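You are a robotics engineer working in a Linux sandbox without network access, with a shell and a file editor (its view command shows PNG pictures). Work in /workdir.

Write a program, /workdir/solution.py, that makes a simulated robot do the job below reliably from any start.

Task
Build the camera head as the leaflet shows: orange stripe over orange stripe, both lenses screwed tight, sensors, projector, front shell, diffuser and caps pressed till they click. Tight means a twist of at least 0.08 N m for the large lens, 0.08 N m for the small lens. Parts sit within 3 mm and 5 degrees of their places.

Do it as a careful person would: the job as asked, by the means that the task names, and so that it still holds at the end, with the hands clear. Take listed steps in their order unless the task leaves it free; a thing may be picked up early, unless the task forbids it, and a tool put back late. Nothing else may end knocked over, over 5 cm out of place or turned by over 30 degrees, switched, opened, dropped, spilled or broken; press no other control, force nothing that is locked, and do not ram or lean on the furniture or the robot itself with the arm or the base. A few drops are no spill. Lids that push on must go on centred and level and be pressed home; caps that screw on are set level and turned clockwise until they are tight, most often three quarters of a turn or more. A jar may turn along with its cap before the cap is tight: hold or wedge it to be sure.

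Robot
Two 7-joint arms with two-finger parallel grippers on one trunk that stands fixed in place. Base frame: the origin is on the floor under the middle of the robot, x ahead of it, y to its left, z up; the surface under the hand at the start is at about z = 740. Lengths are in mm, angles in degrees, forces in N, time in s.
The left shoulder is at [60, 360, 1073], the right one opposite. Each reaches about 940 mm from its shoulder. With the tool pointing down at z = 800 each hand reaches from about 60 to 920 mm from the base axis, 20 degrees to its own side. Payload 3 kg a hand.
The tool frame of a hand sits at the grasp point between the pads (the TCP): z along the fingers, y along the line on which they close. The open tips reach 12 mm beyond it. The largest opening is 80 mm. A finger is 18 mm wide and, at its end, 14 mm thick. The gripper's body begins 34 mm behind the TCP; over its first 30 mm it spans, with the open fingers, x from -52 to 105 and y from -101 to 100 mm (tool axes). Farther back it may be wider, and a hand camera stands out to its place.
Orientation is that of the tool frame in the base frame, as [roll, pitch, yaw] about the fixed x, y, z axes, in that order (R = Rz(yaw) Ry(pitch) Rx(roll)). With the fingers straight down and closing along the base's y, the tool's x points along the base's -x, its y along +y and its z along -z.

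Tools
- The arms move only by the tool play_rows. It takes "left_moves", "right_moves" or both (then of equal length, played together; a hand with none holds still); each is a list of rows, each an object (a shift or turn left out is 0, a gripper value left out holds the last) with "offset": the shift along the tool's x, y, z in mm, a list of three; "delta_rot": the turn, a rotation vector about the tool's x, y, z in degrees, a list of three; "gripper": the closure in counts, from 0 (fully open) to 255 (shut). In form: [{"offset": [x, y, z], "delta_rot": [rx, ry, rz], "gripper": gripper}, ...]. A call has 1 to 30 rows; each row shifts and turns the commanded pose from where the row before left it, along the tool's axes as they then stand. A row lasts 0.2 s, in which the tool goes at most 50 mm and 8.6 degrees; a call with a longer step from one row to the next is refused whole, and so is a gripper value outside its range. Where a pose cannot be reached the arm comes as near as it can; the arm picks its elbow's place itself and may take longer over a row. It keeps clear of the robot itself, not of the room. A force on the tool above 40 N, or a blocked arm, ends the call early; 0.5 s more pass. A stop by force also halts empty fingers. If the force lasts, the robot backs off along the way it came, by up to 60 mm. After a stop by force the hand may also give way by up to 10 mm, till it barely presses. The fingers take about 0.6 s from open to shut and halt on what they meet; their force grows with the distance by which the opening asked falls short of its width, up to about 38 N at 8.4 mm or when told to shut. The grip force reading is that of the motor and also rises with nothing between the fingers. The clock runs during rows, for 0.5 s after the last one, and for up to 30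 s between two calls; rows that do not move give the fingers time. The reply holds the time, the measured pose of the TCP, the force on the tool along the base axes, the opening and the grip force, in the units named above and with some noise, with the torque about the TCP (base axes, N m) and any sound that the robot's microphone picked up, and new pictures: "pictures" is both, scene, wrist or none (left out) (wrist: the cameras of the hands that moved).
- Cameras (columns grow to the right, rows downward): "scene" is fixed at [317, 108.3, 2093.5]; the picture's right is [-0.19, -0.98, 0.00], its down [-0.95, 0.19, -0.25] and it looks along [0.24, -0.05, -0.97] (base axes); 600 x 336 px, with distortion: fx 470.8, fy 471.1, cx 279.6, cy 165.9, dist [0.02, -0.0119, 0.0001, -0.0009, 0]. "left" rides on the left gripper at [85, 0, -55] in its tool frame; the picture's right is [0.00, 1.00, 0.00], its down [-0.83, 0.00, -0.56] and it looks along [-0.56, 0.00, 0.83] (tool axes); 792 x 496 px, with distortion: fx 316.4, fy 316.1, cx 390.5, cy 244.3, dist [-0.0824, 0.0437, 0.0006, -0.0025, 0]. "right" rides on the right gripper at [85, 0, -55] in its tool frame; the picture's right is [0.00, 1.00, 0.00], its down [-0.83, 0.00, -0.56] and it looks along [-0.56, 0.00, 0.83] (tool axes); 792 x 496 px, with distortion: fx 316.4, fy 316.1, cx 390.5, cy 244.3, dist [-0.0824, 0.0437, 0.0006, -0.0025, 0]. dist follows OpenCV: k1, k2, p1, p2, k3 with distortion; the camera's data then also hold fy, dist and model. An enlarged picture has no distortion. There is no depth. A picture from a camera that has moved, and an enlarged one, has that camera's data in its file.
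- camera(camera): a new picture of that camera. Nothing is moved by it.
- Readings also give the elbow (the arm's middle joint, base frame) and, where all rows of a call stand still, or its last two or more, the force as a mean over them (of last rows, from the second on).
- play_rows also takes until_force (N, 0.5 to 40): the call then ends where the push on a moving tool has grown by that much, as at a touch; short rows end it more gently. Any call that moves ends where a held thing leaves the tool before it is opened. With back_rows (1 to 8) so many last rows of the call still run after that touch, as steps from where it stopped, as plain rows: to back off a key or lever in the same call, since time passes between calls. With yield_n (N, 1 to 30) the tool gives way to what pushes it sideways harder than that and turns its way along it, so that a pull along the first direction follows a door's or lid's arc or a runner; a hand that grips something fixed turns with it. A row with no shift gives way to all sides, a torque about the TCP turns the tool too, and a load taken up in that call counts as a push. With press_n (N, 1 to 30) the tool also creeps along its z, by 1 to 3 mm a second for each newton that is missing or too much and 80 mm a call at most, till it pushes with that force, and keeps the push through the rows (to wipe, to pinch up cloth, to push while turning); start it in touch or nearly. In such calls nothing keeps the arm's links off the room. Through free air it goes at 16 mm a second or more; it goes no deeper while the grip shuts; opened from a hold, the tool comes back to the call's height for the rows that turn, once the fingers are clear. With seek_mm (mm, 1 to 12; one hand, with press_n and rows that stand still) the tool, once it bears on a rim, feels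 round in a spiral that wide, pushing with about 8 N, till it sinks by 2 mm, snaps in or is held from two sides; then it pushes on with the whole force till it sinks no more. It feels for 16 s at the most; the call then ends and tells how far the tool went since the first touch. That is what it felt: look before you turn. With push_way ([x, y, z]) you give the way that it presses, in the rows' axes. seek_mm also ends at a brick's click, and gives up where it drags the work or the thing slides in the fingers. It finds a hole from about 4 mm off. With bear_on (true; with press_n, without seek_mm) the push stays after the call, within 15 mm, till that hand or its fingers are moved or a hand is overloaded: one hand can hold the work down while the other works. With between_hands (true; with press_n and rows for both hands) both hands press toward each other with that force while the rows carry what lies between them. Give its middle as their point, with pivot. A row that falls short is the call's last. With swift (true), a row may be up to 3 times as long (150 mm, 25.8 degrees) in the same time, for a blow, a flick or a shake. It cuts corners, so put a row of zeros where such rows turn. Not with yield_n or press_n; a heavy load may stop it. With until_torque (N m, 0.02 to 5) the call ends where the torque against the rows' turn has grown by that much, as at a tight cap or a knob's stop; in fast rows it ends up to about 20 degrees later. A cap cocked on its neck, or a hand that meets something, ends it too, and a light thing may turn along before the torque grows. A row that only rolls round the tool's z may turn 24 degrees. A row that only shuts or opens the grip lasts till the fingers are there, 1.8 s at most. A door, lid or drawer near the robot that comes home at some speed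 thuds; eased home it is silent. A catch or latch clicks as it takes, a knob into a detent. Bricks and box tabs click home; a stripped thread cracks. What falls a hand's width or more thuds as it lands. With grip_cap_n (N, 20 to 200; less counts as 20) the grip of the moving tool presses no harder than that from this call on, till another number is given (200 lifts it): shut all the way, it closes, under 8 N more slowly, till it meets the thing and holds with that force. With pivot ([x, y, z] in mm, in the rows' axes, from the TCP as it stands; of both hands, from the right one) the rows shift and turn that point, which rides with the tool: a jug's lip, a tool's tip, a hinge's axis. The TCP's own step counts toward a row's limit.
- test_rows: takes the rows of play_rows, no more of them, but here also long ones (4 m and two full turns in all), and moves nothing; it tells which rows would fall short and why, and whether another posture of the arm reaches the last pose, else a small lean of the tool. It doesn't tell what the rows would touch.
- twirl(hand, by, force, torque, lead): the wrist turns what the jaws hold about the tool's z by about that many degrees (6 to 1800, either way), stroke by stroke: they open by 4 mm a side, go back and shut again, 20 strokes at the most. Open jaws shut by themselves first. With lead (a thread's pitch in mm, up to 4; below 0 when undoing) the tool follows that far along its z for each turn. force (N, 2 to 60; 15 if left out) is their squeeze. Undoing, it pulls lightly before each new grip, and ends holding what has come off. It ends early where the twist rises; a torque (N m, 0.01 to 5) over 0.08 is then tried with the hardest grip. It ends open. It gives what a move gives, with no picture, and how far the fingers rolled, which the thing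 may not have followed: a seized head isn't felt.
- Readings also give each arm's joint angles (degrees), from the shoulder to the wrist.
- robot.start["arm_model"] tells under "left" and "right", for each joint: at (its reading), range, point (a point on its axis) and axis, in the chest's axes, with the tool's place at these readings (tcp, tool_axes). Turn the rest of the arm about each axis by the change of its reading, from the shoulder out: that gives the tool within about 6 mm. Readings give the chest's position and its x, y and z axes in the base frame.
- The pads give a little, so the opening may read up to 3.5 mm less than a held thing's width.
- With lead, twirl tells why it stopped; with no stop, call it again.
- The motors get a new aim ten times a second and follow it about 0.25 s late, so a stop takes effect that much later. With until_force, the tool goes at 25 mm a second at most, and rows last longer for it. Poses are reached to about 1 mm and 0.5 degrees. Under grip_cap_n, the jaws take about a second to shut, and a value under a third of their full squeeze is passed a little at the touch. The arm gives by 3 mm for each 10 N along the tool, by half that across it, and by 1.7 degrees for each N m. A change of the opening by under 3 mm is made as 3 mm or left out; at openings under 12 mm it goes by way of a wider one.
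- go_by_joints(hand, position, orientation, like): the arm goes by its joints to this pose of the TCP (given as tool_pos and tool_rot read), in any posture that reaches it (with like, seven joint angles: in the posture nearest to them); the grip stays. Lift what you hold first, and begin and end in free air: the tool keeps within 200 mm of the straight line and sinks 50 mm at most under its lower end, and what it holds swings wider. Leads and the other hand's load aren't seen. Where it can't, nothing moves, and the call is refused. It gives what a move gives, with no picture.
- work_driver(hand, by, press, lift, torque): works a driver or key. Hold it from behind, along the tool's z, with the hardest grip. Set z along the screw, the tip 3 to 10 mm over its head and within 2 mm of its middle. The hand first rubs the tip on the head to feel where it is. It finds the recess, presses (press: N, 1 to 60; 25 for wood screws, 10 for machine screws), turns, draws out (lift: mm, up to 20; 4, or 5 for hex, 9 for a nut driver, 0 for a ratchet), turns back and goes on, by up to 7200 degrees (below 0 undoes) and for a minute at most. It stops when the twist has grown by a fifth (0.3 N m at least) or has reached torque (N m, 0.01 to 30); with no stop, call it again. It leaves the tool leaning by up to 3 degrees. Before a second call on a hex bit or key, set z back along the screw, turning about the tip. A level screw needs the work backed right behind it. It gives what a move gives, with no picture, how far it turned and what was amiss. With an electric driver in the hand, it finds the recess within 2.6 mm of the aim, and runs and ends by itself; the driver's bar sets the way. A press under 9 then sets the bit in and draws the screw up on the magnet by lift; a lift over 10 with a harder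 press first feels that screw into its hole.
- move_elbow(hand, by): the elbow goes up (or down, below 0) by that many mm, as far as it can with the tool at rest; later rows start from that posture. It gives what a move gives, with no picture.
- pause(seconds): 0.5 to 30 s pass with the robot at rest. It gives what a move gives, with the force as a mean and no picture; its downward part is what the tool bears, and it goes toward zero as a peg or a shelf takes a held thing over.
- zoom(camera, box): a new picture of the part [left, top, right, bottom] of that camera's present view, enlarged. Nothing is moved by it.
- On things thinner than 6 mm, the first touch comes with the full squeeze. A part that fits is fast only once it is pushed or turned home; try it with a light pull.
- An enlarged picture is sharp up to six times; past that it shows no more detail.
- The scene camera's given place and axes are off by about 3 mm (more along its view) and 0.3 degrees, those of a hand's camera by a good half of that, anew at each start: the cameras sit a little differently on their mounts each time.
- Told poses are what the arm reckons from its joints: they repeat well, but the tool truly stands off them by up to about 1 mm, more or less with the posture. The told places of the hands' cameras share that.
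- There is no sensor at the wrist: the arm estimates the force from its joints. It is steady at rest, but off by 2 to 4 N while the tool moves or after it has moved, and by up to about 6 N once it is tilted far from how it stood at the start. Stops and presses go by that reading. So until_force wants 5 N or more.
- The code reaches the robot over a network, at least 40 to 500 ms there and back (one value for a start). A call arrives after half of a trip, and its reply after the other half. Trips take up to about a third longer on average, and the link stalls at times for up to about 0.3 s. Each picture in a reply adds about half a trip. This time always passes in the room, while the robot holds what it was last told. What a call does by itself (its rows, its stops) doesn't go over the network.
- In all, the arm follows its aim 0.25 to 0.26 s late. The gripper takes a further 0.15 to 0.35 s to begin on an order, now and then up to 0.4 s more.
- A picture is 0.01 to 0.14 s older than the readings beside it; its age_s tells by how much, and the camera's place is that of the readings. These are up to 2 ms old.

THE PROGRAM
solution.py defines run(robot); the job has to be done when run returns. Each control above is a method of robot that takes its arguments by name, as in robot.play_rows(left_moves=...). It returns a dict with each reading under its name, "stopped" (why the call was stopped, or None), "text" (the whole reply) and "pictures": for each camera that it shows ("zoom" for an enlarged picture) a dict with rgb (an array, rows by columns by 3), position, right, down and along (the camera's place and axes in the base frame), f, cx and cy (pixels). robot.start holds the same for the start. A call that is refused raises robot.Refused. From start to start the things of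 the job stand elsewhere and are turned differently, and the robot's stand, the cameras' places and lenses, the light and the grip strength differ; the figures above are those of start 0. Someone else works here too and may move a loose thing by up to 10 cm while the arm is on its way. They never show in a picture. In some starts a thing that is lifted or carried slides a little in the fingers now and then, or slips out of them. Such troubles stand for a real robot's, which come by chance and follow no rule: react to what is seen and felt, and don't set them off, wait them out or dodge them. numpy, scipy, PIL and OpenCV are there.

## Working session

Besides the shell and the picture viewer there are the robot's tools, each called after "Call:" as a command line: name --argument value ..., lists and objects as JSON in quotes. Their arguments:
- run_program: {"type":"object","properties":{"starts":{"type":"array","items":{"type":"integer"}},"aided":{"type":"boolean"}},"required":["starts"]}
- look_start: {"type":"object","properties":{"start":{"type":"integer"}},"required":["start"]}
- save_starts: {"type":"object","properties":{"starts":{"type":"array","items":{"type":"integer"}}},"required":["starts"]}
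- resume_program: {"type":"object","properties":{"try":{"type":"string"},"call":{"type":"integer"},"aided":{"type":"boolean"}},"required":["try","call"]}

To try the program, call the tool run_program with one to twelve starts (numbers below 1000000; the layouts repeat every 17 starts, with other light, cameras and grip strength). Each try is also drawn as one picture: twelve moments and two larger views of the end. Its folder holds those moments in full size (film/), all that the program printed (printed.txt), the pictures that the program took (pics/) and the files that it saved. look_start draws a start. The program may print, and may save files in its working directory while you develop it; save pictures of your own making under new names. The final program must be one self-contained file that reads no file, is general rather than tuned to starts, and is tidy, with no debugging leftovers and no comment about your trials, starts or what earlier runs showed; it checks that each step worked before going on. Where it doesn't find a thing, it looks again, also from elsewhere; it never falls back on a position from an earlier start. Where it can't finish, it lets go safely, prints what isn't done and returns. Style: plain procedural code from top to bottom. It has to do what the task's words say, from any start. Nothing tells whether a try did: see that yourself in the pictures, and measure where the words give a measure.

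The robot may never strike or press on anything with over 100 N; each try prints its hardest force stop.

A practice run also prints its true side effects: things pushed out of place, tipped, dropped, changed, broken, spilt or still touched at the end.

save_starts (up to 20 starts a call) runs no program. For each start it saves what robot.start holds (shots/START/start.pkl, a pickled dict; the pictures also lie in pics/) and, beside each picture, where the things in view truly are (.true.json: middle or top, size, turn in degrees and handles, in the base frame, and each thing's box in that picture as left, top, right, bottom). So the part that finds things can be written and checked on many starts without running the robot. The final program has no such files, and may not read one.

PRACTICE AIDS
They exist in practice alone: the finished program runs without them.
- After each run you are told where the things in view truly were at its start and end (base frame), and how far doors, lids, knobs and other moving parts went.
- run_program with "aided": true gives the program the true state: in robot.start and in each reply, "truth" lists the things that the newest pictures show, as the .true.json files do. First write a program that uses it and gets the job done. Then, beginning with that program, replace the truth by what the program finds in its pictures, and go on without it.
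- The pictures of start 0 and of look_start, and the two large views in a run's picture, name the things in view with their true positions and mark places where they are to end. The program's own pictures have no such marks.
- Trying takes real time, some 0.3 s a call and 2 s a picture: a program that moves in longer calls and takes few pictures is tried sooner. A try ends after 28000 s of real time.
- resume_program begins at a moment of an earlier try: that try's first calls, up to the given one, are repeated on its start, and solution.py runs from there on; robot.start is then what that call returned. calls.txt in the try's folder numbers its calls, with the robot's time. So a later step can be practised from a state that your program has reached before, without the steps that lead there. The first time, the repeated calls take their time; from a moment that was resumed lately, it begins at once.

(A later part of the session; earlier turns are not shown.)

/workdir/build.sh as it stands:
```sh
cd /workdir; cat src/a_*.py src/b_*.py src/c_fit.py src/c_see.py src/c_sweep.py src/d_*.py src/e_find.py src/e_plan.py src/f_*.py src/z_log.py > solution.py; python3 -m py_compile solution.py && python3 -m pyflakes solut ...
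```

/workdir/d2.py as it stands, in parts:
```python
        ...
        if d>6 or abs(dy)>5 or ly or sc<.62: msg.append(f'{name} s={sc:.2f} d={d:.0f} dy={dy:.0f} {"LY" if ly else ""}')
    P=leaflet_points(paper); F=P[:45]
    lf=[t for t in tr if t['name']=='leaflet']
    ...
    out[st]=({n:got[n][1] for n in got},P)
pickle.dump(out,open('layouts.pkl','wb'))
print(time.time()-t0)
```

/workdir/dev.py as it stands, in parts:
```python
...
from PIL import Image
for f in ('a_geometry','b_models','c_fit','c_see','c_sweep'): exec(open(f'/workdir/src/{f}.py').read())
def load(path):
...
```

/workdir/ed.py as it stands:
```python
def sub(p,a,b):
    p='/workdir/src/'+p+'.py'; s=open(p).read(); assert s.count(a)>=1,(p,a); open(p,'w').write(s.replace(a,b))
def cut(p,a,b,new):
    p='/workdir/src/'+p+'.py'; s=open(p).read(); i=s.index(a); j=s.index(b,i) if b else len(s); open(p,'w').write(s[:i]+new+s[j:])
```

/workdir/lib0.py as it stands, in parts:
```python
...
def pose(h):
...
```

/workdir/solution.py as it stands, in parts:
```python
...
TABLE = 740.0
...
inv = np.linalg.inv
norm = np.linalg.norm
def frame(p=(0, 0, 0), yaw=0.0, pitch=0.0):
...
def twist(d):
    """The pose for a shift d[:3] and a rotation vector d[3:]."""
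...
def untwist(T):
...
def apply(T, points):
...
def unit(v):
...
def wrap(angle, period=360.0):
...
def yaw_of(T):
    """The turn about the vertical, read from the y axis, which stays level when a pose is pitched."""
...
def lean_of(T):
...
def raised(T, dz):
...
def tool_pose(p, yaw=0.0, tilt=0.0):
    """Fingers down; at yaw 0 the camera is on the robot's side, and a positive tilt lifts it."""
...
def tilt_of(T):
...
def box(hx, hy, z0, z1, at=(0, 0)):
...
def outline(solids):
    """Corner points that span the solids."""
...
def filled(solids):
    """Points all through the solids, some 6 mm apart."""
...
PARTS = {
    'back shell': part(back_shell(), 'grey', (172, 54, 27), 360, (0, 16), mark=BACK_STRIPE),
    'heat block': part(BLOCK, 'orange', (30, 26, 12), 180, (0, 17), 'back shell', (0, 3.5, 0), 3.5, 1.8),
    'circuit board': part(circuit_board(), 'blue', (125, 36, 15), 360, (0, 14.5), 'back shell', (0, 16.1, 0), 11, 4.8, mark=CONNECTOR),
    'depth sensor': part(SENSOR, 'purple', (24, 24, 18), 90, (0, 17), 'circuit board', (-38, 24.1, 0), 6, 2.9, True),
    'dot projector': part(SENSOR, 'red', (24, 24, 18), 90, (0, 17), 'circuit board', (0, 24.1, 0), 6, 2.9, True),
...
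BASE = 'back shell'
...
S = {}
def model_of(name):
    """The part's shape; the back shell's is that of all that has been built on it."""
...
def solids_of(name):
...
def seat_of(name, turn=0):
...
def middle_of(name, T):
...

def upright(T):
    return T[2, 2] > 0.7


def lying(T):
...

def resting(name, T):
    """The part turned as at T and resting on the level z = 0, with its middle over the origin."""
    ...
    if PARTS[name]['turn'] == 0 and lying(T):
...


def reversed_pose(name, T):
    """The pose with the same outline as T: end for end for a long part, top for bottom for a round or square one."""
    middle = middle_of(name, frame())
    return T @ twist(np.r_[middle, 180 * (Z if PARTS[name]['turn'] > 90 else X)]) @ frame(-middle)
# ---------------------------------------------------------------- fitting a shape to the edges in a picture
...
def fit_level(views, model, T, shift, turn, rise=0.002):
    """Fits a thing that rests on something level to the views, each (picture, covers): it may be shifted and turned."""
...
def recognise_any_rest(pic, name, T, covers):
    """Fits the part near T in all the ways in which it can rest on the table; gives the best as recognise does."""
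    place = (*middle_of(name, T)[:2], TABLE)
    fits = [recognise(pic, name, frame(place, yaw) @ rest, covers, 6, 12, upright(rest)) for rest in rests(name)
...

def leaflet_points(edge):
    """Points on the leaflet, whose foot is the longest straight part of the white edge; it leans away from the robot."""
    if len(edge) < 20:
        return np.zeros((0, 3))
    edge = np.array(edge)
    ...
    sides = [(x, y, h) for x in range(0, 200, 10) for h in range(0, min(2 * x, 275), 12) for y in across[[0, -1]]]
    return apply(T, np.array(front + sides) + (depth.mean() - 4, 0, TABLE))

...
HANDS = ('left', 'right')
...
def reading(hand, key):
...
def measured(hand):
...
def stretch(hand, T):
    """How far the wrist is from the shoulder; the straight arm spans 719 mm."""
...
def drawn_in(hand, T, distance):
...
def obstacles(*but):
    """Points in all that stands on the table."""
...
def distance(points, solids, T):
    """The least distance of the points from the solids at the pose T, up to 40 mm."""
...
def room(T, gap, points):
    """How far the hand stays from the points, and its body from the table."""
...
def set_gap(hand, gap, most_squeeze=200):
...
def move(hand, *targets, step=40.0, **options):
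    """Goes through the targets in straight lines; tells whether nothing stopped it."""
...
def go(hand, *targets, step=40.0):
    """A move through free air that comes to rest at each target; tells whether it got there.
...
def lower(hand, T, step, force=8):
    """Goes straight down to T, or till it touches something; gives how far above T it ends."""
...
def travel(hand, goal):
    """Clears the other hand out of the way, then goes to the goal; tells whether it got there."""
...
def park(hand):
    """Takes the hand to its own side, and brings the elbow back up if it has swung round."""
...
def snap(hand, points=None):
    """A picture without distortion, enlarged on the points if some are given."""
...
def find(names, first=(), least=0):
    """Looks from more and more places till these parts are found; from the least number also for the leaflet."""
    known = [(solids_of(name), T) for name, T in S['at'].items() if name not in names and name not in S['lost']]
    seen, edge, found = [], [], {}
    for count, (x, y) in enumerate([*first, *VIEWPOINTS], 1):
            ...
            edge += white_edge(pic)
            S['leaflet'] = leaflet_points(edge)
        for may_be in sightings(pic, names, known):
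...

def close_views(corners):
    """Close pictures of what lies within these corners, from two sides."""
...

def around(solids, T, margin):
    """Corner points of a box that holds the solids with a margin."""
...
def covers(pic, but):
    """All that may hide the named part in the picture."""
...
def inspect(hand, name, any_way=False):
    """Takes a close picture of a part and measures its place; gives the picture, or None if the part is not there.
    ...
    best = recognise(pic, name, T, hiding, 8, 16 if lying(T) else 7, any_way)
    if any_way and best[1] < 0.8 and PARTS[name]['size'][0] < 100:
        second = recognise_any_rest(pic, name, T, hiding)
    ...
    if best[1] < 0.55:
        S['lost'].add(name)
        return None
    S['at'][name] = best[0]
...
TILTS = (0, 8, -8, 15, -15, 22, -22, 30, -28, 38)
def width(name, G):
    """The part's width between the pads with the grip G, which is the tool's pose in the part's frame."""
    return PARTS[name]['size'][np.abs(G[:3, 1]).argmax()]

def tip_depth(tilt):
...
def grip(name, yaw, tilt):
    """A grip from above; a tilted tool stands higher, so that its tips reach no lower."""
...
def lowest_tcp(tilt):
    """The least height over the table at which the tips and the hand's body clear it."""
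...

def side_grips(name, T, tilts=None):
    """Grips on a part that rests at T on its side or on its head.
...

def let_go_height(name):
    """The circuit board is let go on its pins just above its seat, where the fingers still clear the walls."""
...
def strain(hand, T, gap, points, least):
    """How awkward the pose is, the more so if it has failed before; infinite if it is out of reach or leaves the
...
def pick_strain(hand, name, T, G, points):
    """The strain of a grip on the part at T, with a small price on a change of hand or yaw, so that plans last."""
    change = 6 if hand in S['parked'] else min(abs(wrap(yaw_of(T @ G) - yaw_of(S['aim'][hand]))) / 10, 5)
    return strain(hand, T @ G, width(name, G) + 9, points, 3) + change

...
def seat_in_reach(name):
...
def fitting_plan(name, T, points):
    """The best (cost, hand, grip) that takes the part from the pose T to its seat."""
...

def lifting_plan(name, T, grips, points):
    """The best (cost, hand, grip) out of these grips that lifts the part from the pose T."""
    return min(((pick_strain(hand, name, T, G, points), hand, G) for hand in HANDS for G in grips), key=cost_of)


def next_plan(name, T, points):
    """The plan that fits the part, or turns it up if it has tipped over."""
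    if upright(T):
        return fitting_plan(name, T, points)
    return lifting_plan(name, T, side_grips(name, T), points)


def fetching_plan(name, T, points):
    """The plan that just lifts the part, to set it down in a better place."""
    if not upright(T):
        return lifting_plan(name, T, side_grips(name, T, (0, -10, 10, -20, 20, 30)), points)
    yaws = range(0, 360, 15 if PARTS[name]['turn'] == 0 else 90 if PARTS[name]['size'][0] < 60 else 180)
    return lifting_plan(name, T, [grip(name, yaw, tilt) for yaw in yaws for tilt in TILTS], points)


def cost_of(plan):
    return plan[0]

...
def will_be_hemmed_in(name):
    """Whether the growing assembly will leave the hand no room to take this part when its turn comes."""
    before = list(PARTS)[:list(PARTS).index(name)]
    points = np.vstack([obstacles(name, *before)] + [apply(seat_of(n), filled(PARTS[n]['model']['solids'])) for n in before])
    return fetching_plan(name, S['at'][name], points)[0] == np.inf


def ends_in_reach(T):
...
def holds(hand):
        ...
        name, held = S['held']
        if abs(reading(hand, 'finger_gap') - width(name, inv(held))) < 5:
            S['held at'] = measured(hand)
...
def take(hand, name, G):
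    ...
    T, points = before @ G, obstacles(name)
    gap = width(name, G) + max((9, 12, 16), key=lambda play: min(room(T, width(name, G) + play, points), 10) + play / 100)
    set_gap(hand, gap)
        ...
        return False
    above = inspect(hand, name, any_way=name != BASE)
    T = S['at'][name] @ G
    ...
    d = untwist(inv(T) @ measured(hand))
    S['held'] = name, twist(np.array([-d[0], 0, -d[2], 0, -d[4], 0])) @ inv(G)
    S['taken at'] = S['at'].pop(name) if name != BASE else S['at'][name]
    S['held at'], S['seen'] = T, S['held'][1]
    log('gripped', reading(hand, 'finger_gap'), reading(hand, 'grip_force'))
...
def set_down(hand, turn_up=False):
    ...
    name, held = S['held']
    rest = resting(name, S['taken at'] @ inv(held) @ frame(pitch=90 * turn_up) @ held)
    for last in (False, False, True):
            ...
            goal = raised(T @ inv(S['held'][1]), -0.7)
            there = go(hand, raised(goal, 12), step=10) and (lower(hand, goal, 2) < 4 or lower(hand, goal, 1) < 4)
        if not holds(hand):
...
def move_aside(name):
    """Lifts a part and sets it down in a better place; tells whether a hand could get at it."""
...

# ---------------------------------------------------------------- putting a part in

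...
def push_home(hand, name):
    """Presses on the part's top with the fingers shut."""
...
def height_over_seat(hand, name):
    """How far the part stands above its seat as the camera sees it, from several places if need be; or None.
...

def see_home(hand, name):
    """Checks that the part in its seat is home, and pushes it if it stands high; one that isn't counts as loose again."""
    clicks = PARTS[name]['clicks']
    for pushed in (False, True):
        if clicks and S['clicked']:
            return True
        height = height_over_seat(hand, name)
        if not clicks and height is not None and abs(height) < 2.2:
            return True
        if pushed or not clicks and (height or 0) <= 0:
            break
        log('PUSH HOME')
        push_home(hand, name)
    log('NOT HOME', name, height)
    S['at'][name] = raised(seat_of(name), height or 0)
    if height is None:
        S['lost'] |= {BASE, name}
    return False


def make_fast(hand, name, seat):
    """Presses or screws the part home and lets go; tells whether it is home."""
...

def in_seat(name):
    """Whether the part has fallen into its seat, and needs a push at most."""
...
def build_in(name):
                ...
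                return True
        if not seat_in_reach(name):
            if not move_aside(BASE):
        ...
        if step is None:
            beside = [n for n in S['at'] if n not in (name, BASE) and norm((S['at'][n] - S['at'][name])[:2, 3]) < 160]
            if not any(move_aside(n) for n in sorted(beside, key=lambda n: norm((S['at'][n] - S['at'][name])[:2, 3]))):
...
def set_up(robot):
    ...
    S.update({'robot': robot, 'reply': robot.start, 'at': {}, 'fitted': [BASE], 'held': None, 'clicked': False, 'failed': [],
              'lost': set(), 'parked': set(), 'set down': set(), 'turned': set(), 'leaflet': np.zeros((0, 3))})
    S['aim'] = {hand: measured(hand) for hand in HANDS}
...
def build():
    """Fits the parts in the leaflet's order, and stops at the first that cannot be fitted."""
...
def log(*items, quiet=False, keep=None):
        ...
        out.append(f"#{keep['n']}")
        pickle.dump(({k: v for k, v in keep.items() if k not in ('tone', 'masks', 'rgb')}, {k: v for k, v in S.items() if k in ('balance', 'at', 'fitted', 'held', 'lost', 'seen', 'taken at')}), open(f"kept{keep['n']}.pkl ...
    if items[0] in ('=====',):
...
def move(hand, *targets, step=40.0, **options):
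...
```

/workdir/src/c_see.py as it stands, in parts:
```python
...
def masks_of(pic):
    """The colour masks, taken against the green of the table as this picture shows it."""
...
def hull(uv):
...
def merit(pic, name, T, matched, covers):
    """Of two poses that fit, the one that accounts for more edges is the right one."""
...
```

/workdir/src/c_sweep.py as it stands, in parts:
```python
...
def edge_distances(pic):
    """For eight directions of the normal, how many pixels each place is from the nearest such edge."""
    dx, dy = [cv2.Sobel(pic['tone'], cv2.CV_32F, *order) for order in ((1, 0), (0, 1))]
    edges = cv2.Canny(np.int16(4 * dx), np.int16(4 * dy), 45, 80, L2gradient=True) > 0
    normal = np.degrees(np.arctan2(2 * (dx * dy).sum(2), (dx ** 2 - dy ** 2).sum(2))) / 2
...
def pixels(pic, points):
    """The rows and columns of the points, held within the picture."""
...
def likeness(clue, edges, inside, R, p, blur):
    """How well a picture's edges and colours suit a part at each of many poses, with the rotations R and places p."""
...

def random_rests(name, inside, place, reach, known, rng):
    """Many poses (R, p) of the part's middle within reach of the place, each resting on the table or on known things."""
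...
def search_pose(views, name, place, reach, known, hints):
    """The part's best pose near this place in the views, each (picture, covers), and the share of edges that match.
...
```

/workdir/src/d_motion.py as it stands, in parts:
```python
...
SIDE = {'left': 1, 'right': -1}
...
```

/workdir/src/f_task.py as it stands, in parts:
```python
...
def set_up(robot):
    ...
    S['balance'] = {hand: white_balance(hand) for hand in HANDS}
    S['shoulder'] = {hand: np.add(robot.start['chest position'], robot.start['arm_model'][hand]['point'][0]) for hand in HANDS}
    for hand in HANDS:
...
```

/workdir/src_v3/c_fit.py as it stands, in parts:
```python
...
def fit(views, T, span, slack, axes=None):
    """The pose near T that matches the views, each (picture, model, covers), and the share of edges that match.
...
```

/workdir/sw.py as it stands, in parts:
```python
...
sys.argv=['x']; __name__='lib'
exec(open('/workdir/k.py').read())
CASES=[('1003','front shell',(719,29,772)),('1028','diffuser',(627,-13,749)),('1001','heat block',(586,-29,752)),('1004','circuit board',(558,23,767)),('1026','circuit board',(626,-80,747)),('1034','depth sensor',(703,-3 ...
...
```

View /workdir/pics/a.png

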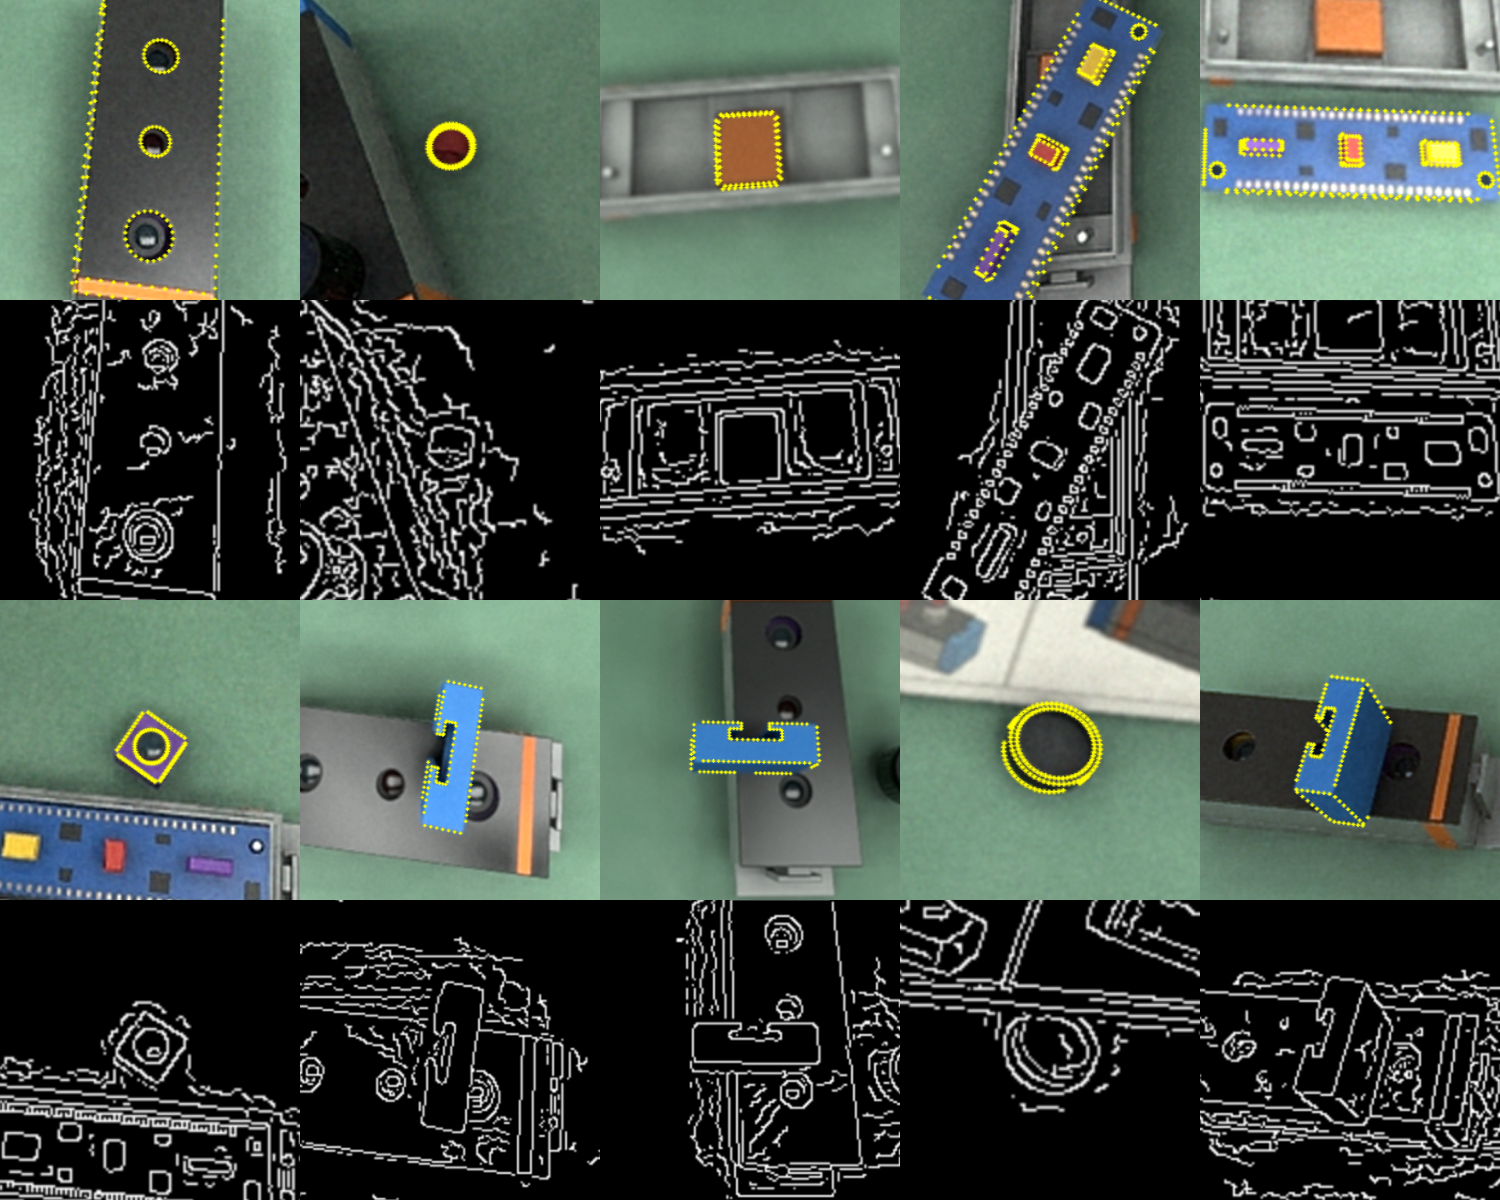

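```bash
cd /workdir && cat > e3.py <<'EOF'
from ed import *
sub('c_sweep','45, 80, L2','70, 120, L2')
# models
cut('b_models','def resting(name, T):','def reversed_pose(','''def nearest_face(name, direction):
    """The normal of the part's face, or of its round side, that is nearest to this direction in its own frame."""
    if PARTS[name]['turn'] == 0 and abs(direction[2]) < 0.707:
        return unit(direction * (1, 1, 0))
    return np.sign(direction) * np.eye(3)[np.abs(direction).argmax()]


def squared(name, T, direction):
    """The pose T turned about the part's middle till its nearest face looks in this direction."""
    local, middle = direction @ T[:3, :3], middle_of(name, frame())
    axis = np.cross(nearest_face(name, local), local)
    return T @ twist(np.r_[middle, unit(axis) * np.degrees(np.arcsin(norm(axis)))]) @ frame(-middle)


def skew(name, T, direction):
    """By how many degrees the part's nearest face misses this direction."""
    return norm(untwist(inv(T) @ squared(name, T, direction))[3:])


def thickness(name, direction):
    return PARTS[name]['size'][np.abs(nearest_face(name, direction)).argmax()]


def resting(name, T):
    """The part turned about as at T and resting on the level z = 0, with its middle over the origin."""
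    T = squared(name, T, Z)
    return frame(thickness(name, T[2, :3]) / 2 * Z - middle_of(name, T)) @ T


def settled(name, T):
    """The measured pose T made level if it nearly is, and put on the table if it is near it."""
    if skew(name, T, Z) > 5:
        return T
    on_table = frame((*middle_of(name, T)[:2], TABLE)) @ resting(name, T)
    return on_table if middle_of(name, T)[2] < middle_of(name, on_table)[2] + 2.8 else squared(name, T, Z)


def is_level(name, T):
    return skew(name, T, Z) < 1


''')
# leaflet as a cover
sub('c_see','''def leaflet_points(edge):
    """Points on the leaflet, whose foot is the longest straight part of the white edge; it leans away from the robot."""
    if len(edge) < 20:
        return np.zeros((0, 3))''','''def leaflet_from(edge):
    """Points on the leaflet, which leans away from the robot, and a list with its lower strip as (solids, pose).

    Its foot is the longest straight part of the white edge."""
    if len(edge) < 20:
        return np.zeros((0, 3)), []''')
sub('c_see','''    return apply(T, np.array(front + sides) + (depth.mean() - 4, 0, TABLE))''','''    T = T @ frame((depth.mean() - 4, 0, TABLE))
    strip = np.array([box(1, np.ptp(across) / 2, 0, 70, (2, across.mean()))])
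    return apply(T, front + sides), [(strip, T @ frame(pitch=26))]''')
sub('e_find',"S['leaflet'] = leaflet_points(edge)","S['leaflet'], S['paper'] = leaflet_from(edge)")
sub('e_find',"if name not in names and name not in S['lost']]\n","if name not in names and name not in S['lost']] + S['paper']\n")
sub('f_task',"'leaflet': np.zeros((0, 3))})","'leaflet': np.zeros((0, 3)), 'paper': []})")
cut('e_find','def close_views(','def around(','''def close_views(corners, height):
    """Pictures of what lies within these corners from three sides, each with the TCP at this height over the table."""
    T = tool_pose((*corners[:, :2].mean(0), TABLE + height), 0, 12)
    hand = min(HANDS, key=lambda h: stretch(h, T) + 100 * (h in S['parked']))
    set_gap(hand, 0)
    pics = []
    for shift in ((20, 55, 0), (70, 0, 0), (20, -55, 0)):
        look = frame(shift) @ T
        for _ in range(30):
            if stretch(hand, look) > 700 or room(look, 0, obstacles()) < 10:
                look = drawn_in(hand, look, 10)
        if travel(hand, look):
            pics.append(snap(hand, corners))
    return pics


def look_closely(name, place, reach=95):
    """Searches round this place for a part that may have come to rest on or against others; tells whether it is there.

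    What is found in the wide pictures is measured again in enlarged ones."""
    T, hints = frame((*place, TABLE)), [seat_of(name, turn) for turn in (0, 90)]
    for solids, margin, height, least in (([box(reach, reach, 0, 50)], 0, 165, 0.5), (solids_of(name), 22, 135, 0.62)):
        pics = close_views(around(solids, T, margin), height)
        if len(pics) < 2:
            return False
        if not margin and norm(S['at'][BASE][:2, 3] - place) < reach + 30:  # the part may have knocked it
            base, matched = fit_level([(pic, covers(pic, BASE)) for pic in pics], model_of(BASE), S['at'][BASE], 7, 5)
            log('base', round(matched, 2), base)
            S['at'][BASE] = base if matched > 0.55 else S['at'][BASE]
        views = [(pic, covers(pic, name)) for pic in pics]
        T, matched = search_pose(views, name, place, reach, views[0][1][1:], hints)
        for pic in pics:  # log
            log('close', name, round(matched, 2), middle_of(name, T).round(1), T, keep=pic)
        if matched < least:
            return False
        place, reach, hints = middle_of(name, T)[:2], 10, [T]
    S['at'][name] = settled(name, T)
    S['lost'].discard(name)
    return True


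def find_again(name):
    """Looks for a part that is not where it was: close by, then all over the table, then on the two shells."""
    place = S['at'][name][:2, 3]
    near = [place + shift for shift in ((-70, 0), (-30, 130), (-30, -130))]
    if name == BASE:
        return find([name], near)
    if look_closely(name, place):
        return True
    if find([name], near):
        S['lost'].add(name)
        if look_closely(name, middle_of(name, S['at'][name])[:2]):
            return True
    shells = [T[:2, 3] for n, T in S['at'].items() if 'shell' in n and n != name]
    return any(look_closely(name, place) for place in shells)


''')
sub('e_find',"    if any_way and best[1] < 0.8 and PARTS[name]['size'][0] < 100:","    if any_way and best[1] < 0.8 and PARTS[name]['size'][0] < 100 and is_level(name, T):")
sub('c_see','''"""Fits the part near T in all the ways in which it can rest on the table; gives the best as recognise does."""
    place = (*middle_of(name, T)[:2], TABLE)''','''"""Fits the part near T in all the ways in which it can rest on that level; gives the best as recognise does."""
    place = middle_of(name, T) - middle_of(name, resting(name, T))''')
# grips
sub('e_plan',"return PARTS[name]['size'][np.abs(G[:3, 1]).argmax()]","""return thickness(name, G[:3, 1])


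def spread(name, G):
    \"\"\"The opening that just clears the part, which is more than its width if the grip is askew.\"\"\"
    return 2 * np.abs(apply(inv(G), outline(solids_of(name)))[:, 1]).max()""")
cut('e_plan','def side_grips(','def let_go_height(','''def turning_grips(name, T):
    """Grips for turning up a part that rests at T on its side or on its head.

    The camera is toward the end that is to come up, and the hand leans so that it can lean a quarter turn the other way."""
    tilt, half_height = -35 if 'lens' in name else -32, thickness(name, T[2, :3]) / 2
    if lying(T):
        yaws, half_length = [np.degrees(np.arctan2(T[1, 2], T[0, 2]))], PARTS[name]['size'][2] / 2
        ahead = np.clip(lowest_tcp(tilt + 90) - half_length, 0, 0.4 * half_length)
    else:
        yaws, ahead = yaw_of(T) + np.arange(0, 360, min(PARTS[name]['turn'], 180) or 15), 0
    above = max(lowest_tcp(tilt) - half_height, half_height - 14, 0)
    return [(0, inv(T) @ frame(middle_of(name, T), yaw) @ tool_pose((ahead, 0, above), 180, tilt)) for yaw in yaws]


def lifting_grips(name, T, most_skew):
    """Grips from above, each with its price, on a part that rests anyhow at T; the pads may have to square it up."""
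    heights = apply(T, outline(solids_of(name)))[:, 2]
    point = np.r_[middle_of(name, T)[:2], max(heights.max() - 12, heights.min() + 14)]
    if upright(T):
        point = apply(T, grip(name, 0, 0)[:3, 3])
    level_axis = T[:3, np.abs(T[2, :3]).argmin()]
    grips = []
    for yaw in np.degrees(np.arctan2(level_axis[1], level_axis[0])) + np.arange(0, 360, 15):
        closing = frame(yaw=yaw)[:3, 1]
        askew = skew(name, T, closing)
        if askew > most_skew or PARTS[name]['size'][0] > 100 and abs(closing @ T[:3, 0]) > 0.12:
            continue
        for tilt, rise in itertools.product(TILTS + (45, 52), (0, 6)):
            z = max(point[2] + rise + max(tip_depth(tilt) - 12, 0), TABLE + lowest_tcp(tilt))
            if z < heights.max() + 8:
                grips.append((1.2 * askew + 4 * rise, inv(T) @ tool_pose((*point[:2], z), yaw, tilt)))
    return grips


''')
sub('e_plan',"return strain(hand, T @ G, width(name, G) + 9, points, 3) + change","return strain(hand, T @ G, spread(name, G) + 9, points, 3) + change")
cut('e_plan','def lifting_plan(','def cost_of(','''def lifting_plan(name, T, grips, points):
    """The best (cost, hand, grip) out of these grips, each with its price, that lifts the part from the pose T."""
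    best = np.inf, None, None
    for (price, G), hand in itertools.product(sorted(grips, key=lambda g: g[0] + abs(tilt_of(T @ g[1]))), HANDS):
        if price + abs(tilt_of(T @ G)) < best[0]:
            best = min(best, (price + pick_strain(hand, name, T, G, points), hand, G), key=cost_of)
    return best


def next_plan(name, T, points):
    """The plan that fits the part, or turns it up if it has tipped over; a part that leans can do neither."""
    if not is_level(name, T):
        return np.inf, None, None
    return fitting_plan(name, T, points) if upright(T) else lifting_plan(name, T, turning_grips(name, T), points)


def fetching_plan(name, T, points, most_skew=42):
    """The plan that just lifts the part, to set it down in a better place."""
    return lifting_plan(name, T, lifting_grips(name, T, most_skew), points)


''')
sub('e_plan',"return fetching_plan(name, S['at'][name], points)[0] == np.inf","return fetching_plan(name, S['at'][name], points, 1)[0] > 80")
sub('e_plan','"""Whether the growing assembly will leave the hand no room to take this part when its turn comes."""','"""Whether the growing assembly will leave the hand little room to take this part when its turn comes."""')
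sub('e_plan',"""    before = list(PARTS)[:list(PARTS).index(name)]
    points = np.vstack([obstacles(name, *before)] + [apply(seat_of(n), filled(PARTS[n]['model']['solids'])) for n in before])
    return fetching_plan(name, S['at'][name], points, 1)[0] > 80""","""    before = list(PARTS)[:list(PARTS).index(name)]
    others = obstacles(name, *before)
    built = np.vstack([others] + [apply(seat_of(n), filled(PARTS[n]['model']['solids'])) for n in before])
    without, with_it = [fetching_plan(name, S['at'][name], points, 1)[0] for points in (others, built)]
    return with_it > without + 45""")
# task
cut('f_task',"        if abs(reading(hand, 'finger_gap') - width(","        S['lost'].add(name)\n        set_gap","""        if -3.6 < reading(hand, 'finger_gap') - width(name, inv(held)) < 2.5:
            S['held at'] = measured(hand)
            return True
        log('DROPPED', name, reading(hand, 'finger_gap'), measured(hand), S['held at'])
        back = (S['held at'] - measured(hand))[:2, 3]
        place = measured(hand)[:2, 3] + unit(back) * min(norm(back), 40)
        S['at'][name], S['held'] = frame((*place, TABLE)), None
""")
sub('f_task',"gap = width(name, G) + max((9, 12, 16), key=lambda play: min(room(T, width(name, G) + play, points), 10) + play / 100)",
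"gap = max(np.minimum(spread(name, G) + np.array([9, 12, 16]), 80), key=lambda gap: min(room(T, gap, points), 10) + gap / 100)")
sub('f_task',"above = inspect(hand, name, any_way=name != BASE)","above = inspect(hand, name, any_way=name != BASE and is_level(name, before))")
sub('f_task',"""    S['held'] = name, twist(np.array([-d[0], 0, -d[2], 0, -d[4], 0])) @ inv(G)
""","""    held = squared(name, inv(G), Y)
    S['held'] = name, twist(np.array([-d[0], -middle_of(name, held)[1], -d[2], 0, -d[4], 0])) @ held
""")
sub('f_task',"    rest = resting(name, S['taken at'] @ inv(held) @ frame(pitch=90 * turn_up) @ held)","    rest = resting(name, S['grip'] @ frame(pitch=90 * turn_up) @ held)")
sub('f_task',"    S['held at'], S['seen'] = T, S['held'][1]","    S['held at'], S['grip'], S['seen'] = T, T, S['held'][1]")
sub('f_task',"(lower(hand, goal, 2) < 4 or lower(hand, goal, 1) < 4)","(lower(hand, goal, 2) < 4 or lower(hand, goal, 1) < 9)")
cut('f_task','def see_home(','def make_fast(','''def see_home(hand, name):
    """Checks that the part in its seat is home, and pushes it if it stands high; one that isn't counts as loose again."""
    clicks = PARTS[name]['clicks']
    for pushed in (False, True):
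        if clicks and S['clicked']:
            return True
        height = height_over_seat(hand, name)
        if height is not None and abs(height) < (1.2 * pushed if clicks else 2.2):
            return True
        if pushed or not clicks and (height or 0) <= 0:
            break
        log('PUSH HOME')
        push_home(hand, name)
    log('NOT HOME', name, height)
    S['at'][name] = raised(seat_of(name), height or 0)
    if height is None:
        S['lost'].add(name)
    return False


''')
cut('f_task','def in_seat(','        if not seat_in_reach(name):','''def fell_into_seat(name):
    """Whether the part that was just found again lies in its seat, and is home there after a push at most."""
    off = inv(seat_of(name)) @ S['at'][name]
    turn = max(lean_of(off), abs(wrap(yaw_of(off), PARTS[name]['turn'] or 1)))
    if 'lens' in name or norm(off[:2, 3]) > 2.5 or off[2, 3] > PARTS[name]['entered'] + 1 or turn > 5:
        return False
    hand = next(h for h in HANDS if h not in S['parked'])
    S['clicked'] = False
    return travel(hand, tool_pose(seat_of(name)[:3, 3] + 90 * Z)) and see_home(hand, name)


def build_in(name):
    """Takes one step after another till the part is in its seat; tells whether it is."""
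    for _ in range(16):
        if BASE in S['lost'] and not find_again(BASE):
            return False
        if name in S['lost']:
            if not find_again(name):
                return False
            if fell_into_seat(name):
                del S['at'][name]
                return True
            continue
''')
sub('z_log',"'taken at')}","'taken at', 'paper', 'leaflet')}")
EOF
python3 e3.py && sh build.sh && grep -n "side_grips\|leaflet_points\|taken at\|turned'" solution.py | cut -c1-170
```

```text
1157:        S['turned'].discard(name)
1284:    sideways = 12 * max(abs(pic['tool'][2, 0]), abs((S['taken at'] @ inv(held))[2, 0]))
1551:    S['taken at'] = S['at'].pop(name) if name != BASE else S['at'][name]
1596:        T = S['taken at'] if T is None else T
1606:            S['at'][name] = T if T is S['taken at'] else at_height(T, TABLE + rest[2, 3])
1760:    log('turned', round(matched, 2), T, keep=views[0][0])
1833:    if seat is not None and enter(hand, name, seat, SHIFTS[:3] if keyed and name not in S['turned'] else SHIFTS):
1839:        S['taken at'] = S['taken at'] @ frame(yaw=90)
1840:        S['turned'].add(name)
1881:            if direct and upright(S['taken at']) and put_in(hand, name, G):
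1884:                set_down(hand, turn_up=direct and not upright(S['taken at']))
1891:              'lost': set(), 'parked': set(), 'set down': set(), 'turned': set(), 'leaflet': np.zeros((0, 3)), 'paper': []})
1942:        pickle.dump(({k: v for k, v in keep.items() if k not in ('tone', 'masks', 'rgb')}, {k: v for k, v in S.items() if k in ('balance', 'at', 'fitted', 'held', 'l
```

```bash
cd /workdir && cat > e4.py <<'EOF'
from ed import *
cut('c_sweep','def random_rests(',None,'''def height_map(known, place):
    """A function that tells how high the table and the known things reach at points near this place."""
    heights, corner = np.full((600, 600), TABLE, np.float32), place - 300
    tops = [apply(T, outline([solid])) for solids, T in known for solid in solids]
    for top in sorted(tops, key=lambda points: points[:, 2].max()):
        cv2.fillConvexPoly(heights, np.int32(hull(top[:, :2] - corner)), top[:, 2].max())
    return lambda points: heights[(points[..., 1] - corner[1]).astype(int), (points[..., 0] - corner[0]).astype(int)]


def random_rests(name, inside, place, reach, height_at, rng):
    """Many rotations and places of the part's middle, within reach of the place and resting on what is there."""
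    count, small = 30000, PARTS[name]['size'][0] < 100
    angles = np.c_[90 * rng.integers(4, size=count), small * rng.choice([0, 0, 90, 90, 180], count), rng.uniform(0, 360, count)]
    leans = rng.normal(0, 20 if small else 7, (count, 3)) * rng.integers(2, size=(count, 1))
    R = (Rotation.from_rotvec(leans, degrees=True) * Rotation.from_euler('zyz', angles, degrees=True)).as_matrix()
    p = np.c_[place + rng.uniform(-reach, reach, (count, 2)), np.zeros(count)]
    points = p[:, None] + inside @ R.transpose(0, 2, 1)
    p[:, 2] = (height_at(points) - points[..., 2]).max(1)
    return R, p


def search_pose(views, name, place, reach, known, hints):
    """The part's best pose near this place in the views, each (picture, covers), and the share of edges that match.

    Random poses climb toward a better likeness; the best of them and the hints are fitted."""
    rng, model, middle = np.random.default_rng(0), model_of(name), middle_of(name, frame())
    edges = rng.permutation(model['edges'])[:70] - np.r_[middle, np.zeros(10)]
    inside = np.vstack([rng.permutation(points)[:20] for points in (outline(model['solids']), filled(model['solids']))]) - middle
    colour = {'black': 'dark', 'grey': 'thing', 'silver': 'thing'}.get(PARTS[name]['colour'], PARTS[name]['colour'])
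    clues = [(pic, edge_distances(pic), masks_of(pic)[colour]) for pic, _ in views]
    height_at, radius = height_map(known, place), norm(inside, axis=1).mean()

    def scores(R, p, blur):
        return sum(likeness(clue, edges, 0.9 * inside, R, p, blur) for clue in clues) * (p[:, 2] > height_at(p))

    R, p = random_rests(name, inside, place, reach, height_at, rng)
    score = scores(R, p, 3)
    for count, blur in ((1200, 3), (600, 2.2), (300, 1.6), (150, 1.2), (70, 0.9), (30, 0.7)):
        best = np.argsort(-score)[:count]
        R, p = R[best], p[best]
        for step in (blur, blur / 2):
            jitter = rng.normal(0, step, (count * 12, 6)) * (np.arange(count * 12) % 12 > 0)[:, None]
            R = Rotation.from_rotvec(jitter[:, 3:] / radius).as_matrix() @ R.repeat(12, 0)
            p = p.repeat(12, 0) + jitter[:, :3]
            score = scores(R, p, blur)
            best = score.reshape(count, 12).argmax(1) + 12 * np.arange(count)
            R, p, score = R[best], p[best], score[best]
    guesses = [twist(np.r_[p[i], Rotation.from_matrix(R[i]).as_rotvec(degrees=True)]) @ frame(-middle) for i in np.argsort(-score)[:12]]
    fits = [fit([(pic, model, covers) for pic, covers in views], T, np.zeros(6), (3, 3, 3, 8, 8, 8), frame(middle_of(name, T)))
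            for guess in guesses + hints for T in (guess, reversed_pose(name, guess))]
    fits = [(T, matched * any(mask[pixels(pic, apply(T, middle + 0.9 * inside))].mean() > 0.3 for pic, _, mask in clues))
            for T, matched in fits]
    return max(fits, key=lambda f: sum(merit(pic, name, *f, covers) for pic, covers in views))
''')
sub('e_find',"abs((S['taken at'] @ inv(held))[2, 0])","abs(S['grip'][2, 0])")
sub('e_find',"        S['turned'].discard(name)\n","")
sub('e_find',"hand = min(HANDS, key=lambda h: stretch(h, T) + 100 * (h in S['parked']))","hand = min(HANDS, key=lambda h: max(stretch(h, T), 660) + 15 * (h in S['parked']))")
cut('e_find',"    if look_closely(name, place):\n        return True\n    if find","def around(",'''    if look_closely(name, place):
        return True
    sighted = find([name], near)
    places = [middle_of(name, S['at'][name])[:2]] * sighted + [T[:2, 3] for n, T in S['at'].items() if 'shell' in n and n != name]
    S['lost'].add(name)
    if any(look_closely(name, place) for place in places) or sighted:
        S['lost'].discard(name)
    return name not in S['lost']


''')
sub('f_task',"""    hand = next(h for h in HANDS if h not in S['parked'])
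    S['clicked'] = False
    return travel(hand, tool_pose(seat_of(name)[:3, 3] + 90 * Z)) and see_home(hand, name)""","""    poses = [(hand, seat_of(name) @ tool_pose((0, 0, 90), yaw)) for hand in HANDS for yaw in (0, 180)]
    hand, T = min(poses, key=lambda pose: strain(*pose, 0, obstacles(), 5) + 6 * (pose[0] in S['parked']))
    S['clicked'] = False
    return travel(hand, T) and see_home(hand, name)""")
sub('f_task',"""            if fell_into_seat(name):""","""            S['turned'].discard(name)
            if fell_into_seat(name):""")
sub('f_task',"    for _ in range(16):\n        if BASE","    for _ in range(20):\n        if BASE")
EOF
python3 e4.py && sh build.sh && sed -i 's/P=leaflet_points(paper)/P=leaflet_from(paper)[0]/' d2.py && python3 sw.py && cat > pl.py <<'EOF'
import sys,time
sys.argv=['x']; __name__='lib'
exec(open('/workdir/k.py').read())
L=pickle.load(open('layouts.pkl','rb'))
for st,(at,P) in L.items():
    S.update({'at':dict(at),'leaflet':P,'fitted':[BASE],'held':None,'failed':[],'parked':set(HANDS),'set down':set(),'lost':set(),
      'shoulder':{h:np.array([60,360*SIDE[h],1073.]) for h in HANDS},'aim':{h:tool_pose((380,440*SIDE[h],970)) for h in HANDS}})
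    t=time.time(); out=[]
    for n in list(PARTS)[1:]:
        before=list(PARTS)[:list(PARTS).index(n)]
        others=obstacles(n,*before); built=np.vstack([others]+[apply(seat_of(k),filled(PARTS[k]['model']['solids'])) for k in before])
        a,b=[fetching_plan(n,S['at'][n],p,1)[0] for p in (others,built)]
        if b>40: out.append((n,round(a),round(b) if b<1e9 else b) if a<1e9 else (n,a))
    print(st,out,round(time.time()-t,1))
EOF
python3 pl.py
```

```text
038_start1003 front shell 3 0.87 [-0.5 -0.6  1.6] -7 2 8.9 s
038_start1028 diffuser 1 0.92 [  8.    9.2 -24.6] -24 35 2.8 s
038_start1001 heat block 3 0.77 [-1.1  0.6  4.8] 5 10 7.4 s
038_start1004 circuit board 3 0.85 [-0.9 -0.4  0.8] -25 3 8.7 s
038_start1026 circuit board 3 0.82 [-0.7  0.2  1.2] -92 1 8.8 s
038_start1034 depth sensor 1 1.0 [ 3.3 -1.2 -8.6] 54 12 2.8 s
038_start1063 first bumper 3 0.96 [-0.4 -0.4 -0.1] 79 179 8.0 s
038_start1002 second bumper 3 0.97 [ 0.2  0.1 -0.1] -1 179 7.9 s
038_start1051 large cap 3 0.8 [ 1.2 -1.1 -1.4] 158 178 7.8 s
038_start167 first bumper 3 0.99 [-1.9  0.6  0.3] -98 0 7.8 s
0 [] 1.1
1 [] 1.6
2 [] 1.3
3 [] 1.2
4 [('dot projector', 41, 41)] 1.2
5 [] 1.0
6 [] 1.3
7 [('dot projector', 46, 46)] 1.3
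9 [('colour sensor', 41, 41)] 1.2
10 [] 1.4
11 [] 1.2
12 [] 1.2
13 [] 1.2
14 [] 1.2
15 [] 1.1
16 [] 1.2
```

```bash
cd /workdir && cat > e5.py <<'EOF'
from ed import *
sub('b_models','''    """The measured pose T made level if it nearly is, and put on the table if it is near it."""
''','''    """The measured pose T made level if it nearly is, and put on the table if it is near it."""
    if PARTS[name]['turn'] > 90 and T[2, 2] < -0.7:  # a bumper is the same both ways up, the heat block nearly
        T = turned_about_middle(name, T, 180 * X)
''')
cut('b_models','def reversed_pose(',None,'''def reversed_pose(name, T):
    """The pose with the same outline as T: end for end for a long part, top for bottom for a round or square one."""
    return turned_about_middle(name, T, 180 * (Z if PARTS[name]['turn'] > 90 else X))
''')
sub('b_models','''    local, middle = direction @ T[:3, :3], middle_of(name, frame())
    axis = np.cross(nearest_face(name, local), local)
    return T @ twist(np.r_[middle, unit(axis) * np.degrees(np.arcsin(norm(axis)))]) @ frame(-middle)
''','''    local = direction @ T[:3, :3]
    axis = np.cross(nearest_face(name, local), local)
    return turned_about_middle(name, T, unit(axis) * np.degrees(np.arcsin(norm(axis))))
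''')
sub('b_models','def upright(T):','''def turned_about_middle(name, T, turn):
    middle = middle_of(name, frame())
    return T @ twist(np.r_[middle, turn]) @ frame(-middle)


def upright(T):''')
sub('c_sweep','''    fits = [(T, matched * any(mask[pixels(pic, apply(T, middle + 0.9 * inside))].mean() > 0.3 for pic, _, mask in clues))
            for T, matched in fits]
    return max(fits, key=lambda f: sum(merit(pic, name, *f, covers) for pic, covers in views))
''','''    fits = [(T, matched) for T, matched in fits if apply(T, middle + inside)[:, 2].min() > TABLE - 6
            and any(mask[pixels(pic, apply(T, middle + 0.9 * inside))].mean() > 0.3 for pic, _, mask in clues)]
    return max(fits, key=lambda f: sum(merit(pic, name, *f, covers) for pic, covers in views) * (1 + 0.05 * upright(f[0])),
               default=(frame(), 0.0))
''')
sub('f_task','''# ---------------------------------------------------------------- putting a part in''','''def drag(name):
    """Draws a part that no grip can get at into the open, with the shut fingers bearing on its top; tells whether
    a hand could get there."""
    T, points = S['at'][name], obstacles(name)
    top = np.r_[middle_of(name, T)[:2], apply(T, outline(solids_of(name)))[:, 2].max()]
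    ways = [55 * frame(yaw=yaw)[:3, 0] for yaw in range(0, 360, 20)]
    way = max(ways, key=lambda w: sum(distance(points, solids_of(name), frame(s * w) @ T) for s in (0.2, 0.5, 1)) - w[0] / 20)
    poses = [(hand, tool_pose(top + tip_depth(tilt) * Z, yaw, tilt))
             for hand in HANDS for yaw in range(0, 360, 20) for tilt in TILTS + (45, 52)]
    cost, hand, P = min(((strain(h, P, 0, points, 2) + strain(h, frame(way) @ P, 0, points, 2), h, P) for h, P in poses), key=cost_of)
    log('drag', name, round(cost, 1), hand, P, way.round())
    if cost == np.inf:
        return False
    set_gap(hand, 0)
    if travel(hand, raised(P, 20)):
        lower(hand, raised(P, -6), 1.5, 6)
        move(hand, frame(way) @ S['aim'][hand], step=6)
        log('dragged', measured(hand), reading(hand, 'force'))
        go(hand, raised(S['aim'][hand], 70), step=20)
    S['lost'].add(name)
    return True


def make_room(name):
    """Moves a loose neighbour that keeps the hand from the part, or else the part itself; tells whether it could."""
    T = S['at'][name]
    beside = sorted((n for n in S['at'] if n not in (name, BASE)), key=lambda n: norm((S['at'][n] - T)[:2, 3]))
    for count in range(1, 4):
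        if fetching_plan(name, T, obstacles(name, *beside[:count]))[0] < np.inf:
            return any(move_aside(n) for n in beside[:count][::-1]) or drag(name)
    return drag(name)


# ---------------------------------------------------------------- putting a part in''')
cut('f_task',"            beside = [n for n in S['at'] if n not in (name, BASE) and","                return False\n            continue\n        direct","            if not make_room(name):\n")
EOF
python3 e5.py && sh build.sh && cat > x_resume.py <<'EOF'


def run(robot):
    import pickle, glob, json
    d = '/workdir/runs/' + RUN
    S.update(pickle.load(open(sorted(glob.glob(d + '/state_*.pkl'), key=lambda f: int(f.split('_')[-1][:-4]))[STATE], 'rb')))
    S.update(pickle.load(open(f'{d}/kept{KEPT}.pkl', 'rb'))[1])
    S.setdefault('paper', [])
    start = dict(robot.start)
    start['pictures'] = {h: dict(json.load(open(f'{d}/pics/000_{h}.json')), rgb=np.zeros((496, 792, 3))) for h in HANDS}
    for h in HANDS:
        start[f'{h}_joint angles'] = [6.5, -4.5, 4.0, 132.2, 0.4, 52.4, 10.3]

    class Proxy:
        def __getattr__(self, k):
            return start if k == 'start' else getattr(robot, k)
    S.update({'robot': Proxy(), 'reply': robot.start, 'n': 0, 'held': None, 'parked': set(), 'failed': []})
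    S['aim'] = {h: measured(h) for h in HANDS}
    S['lost'] = {S['step']}
    if PLACE:
        S['at'][S['step']] = frame((*PLACE, TABLE))
    for name in [n for n in PARTS if n not in S['fitted']][:STEPS]:
        S['step'], S['failed'] = name, []
        ok = build_in(name)
        print(name, ok)
        if not ok:
            break
        S['fitted'].append(name)
    for h in HANDS:
        park(h)


EOF
cat > res.sh <<'EOF'
# res.sh RUN [x y] [steps]: build a solution.py that goes on from the end of that run
cd /workdir; sh build.sh; cat x_resume.py >> solution.py
K=$(ls runs/$1 | grep kept | sed 's/[^0-9]//g' | sort -n | tail -1)
echo "RUN, STATE, KEPT, PLACE, STEPS = '$1', -1, $K, ($2), ${3:-1}" >> solution.py; tail -1 runs/$1/calls.txt
EOF
sh res.sh 038_start1026 "640,-60"
```

```text
338 476.6 s play_rows
```

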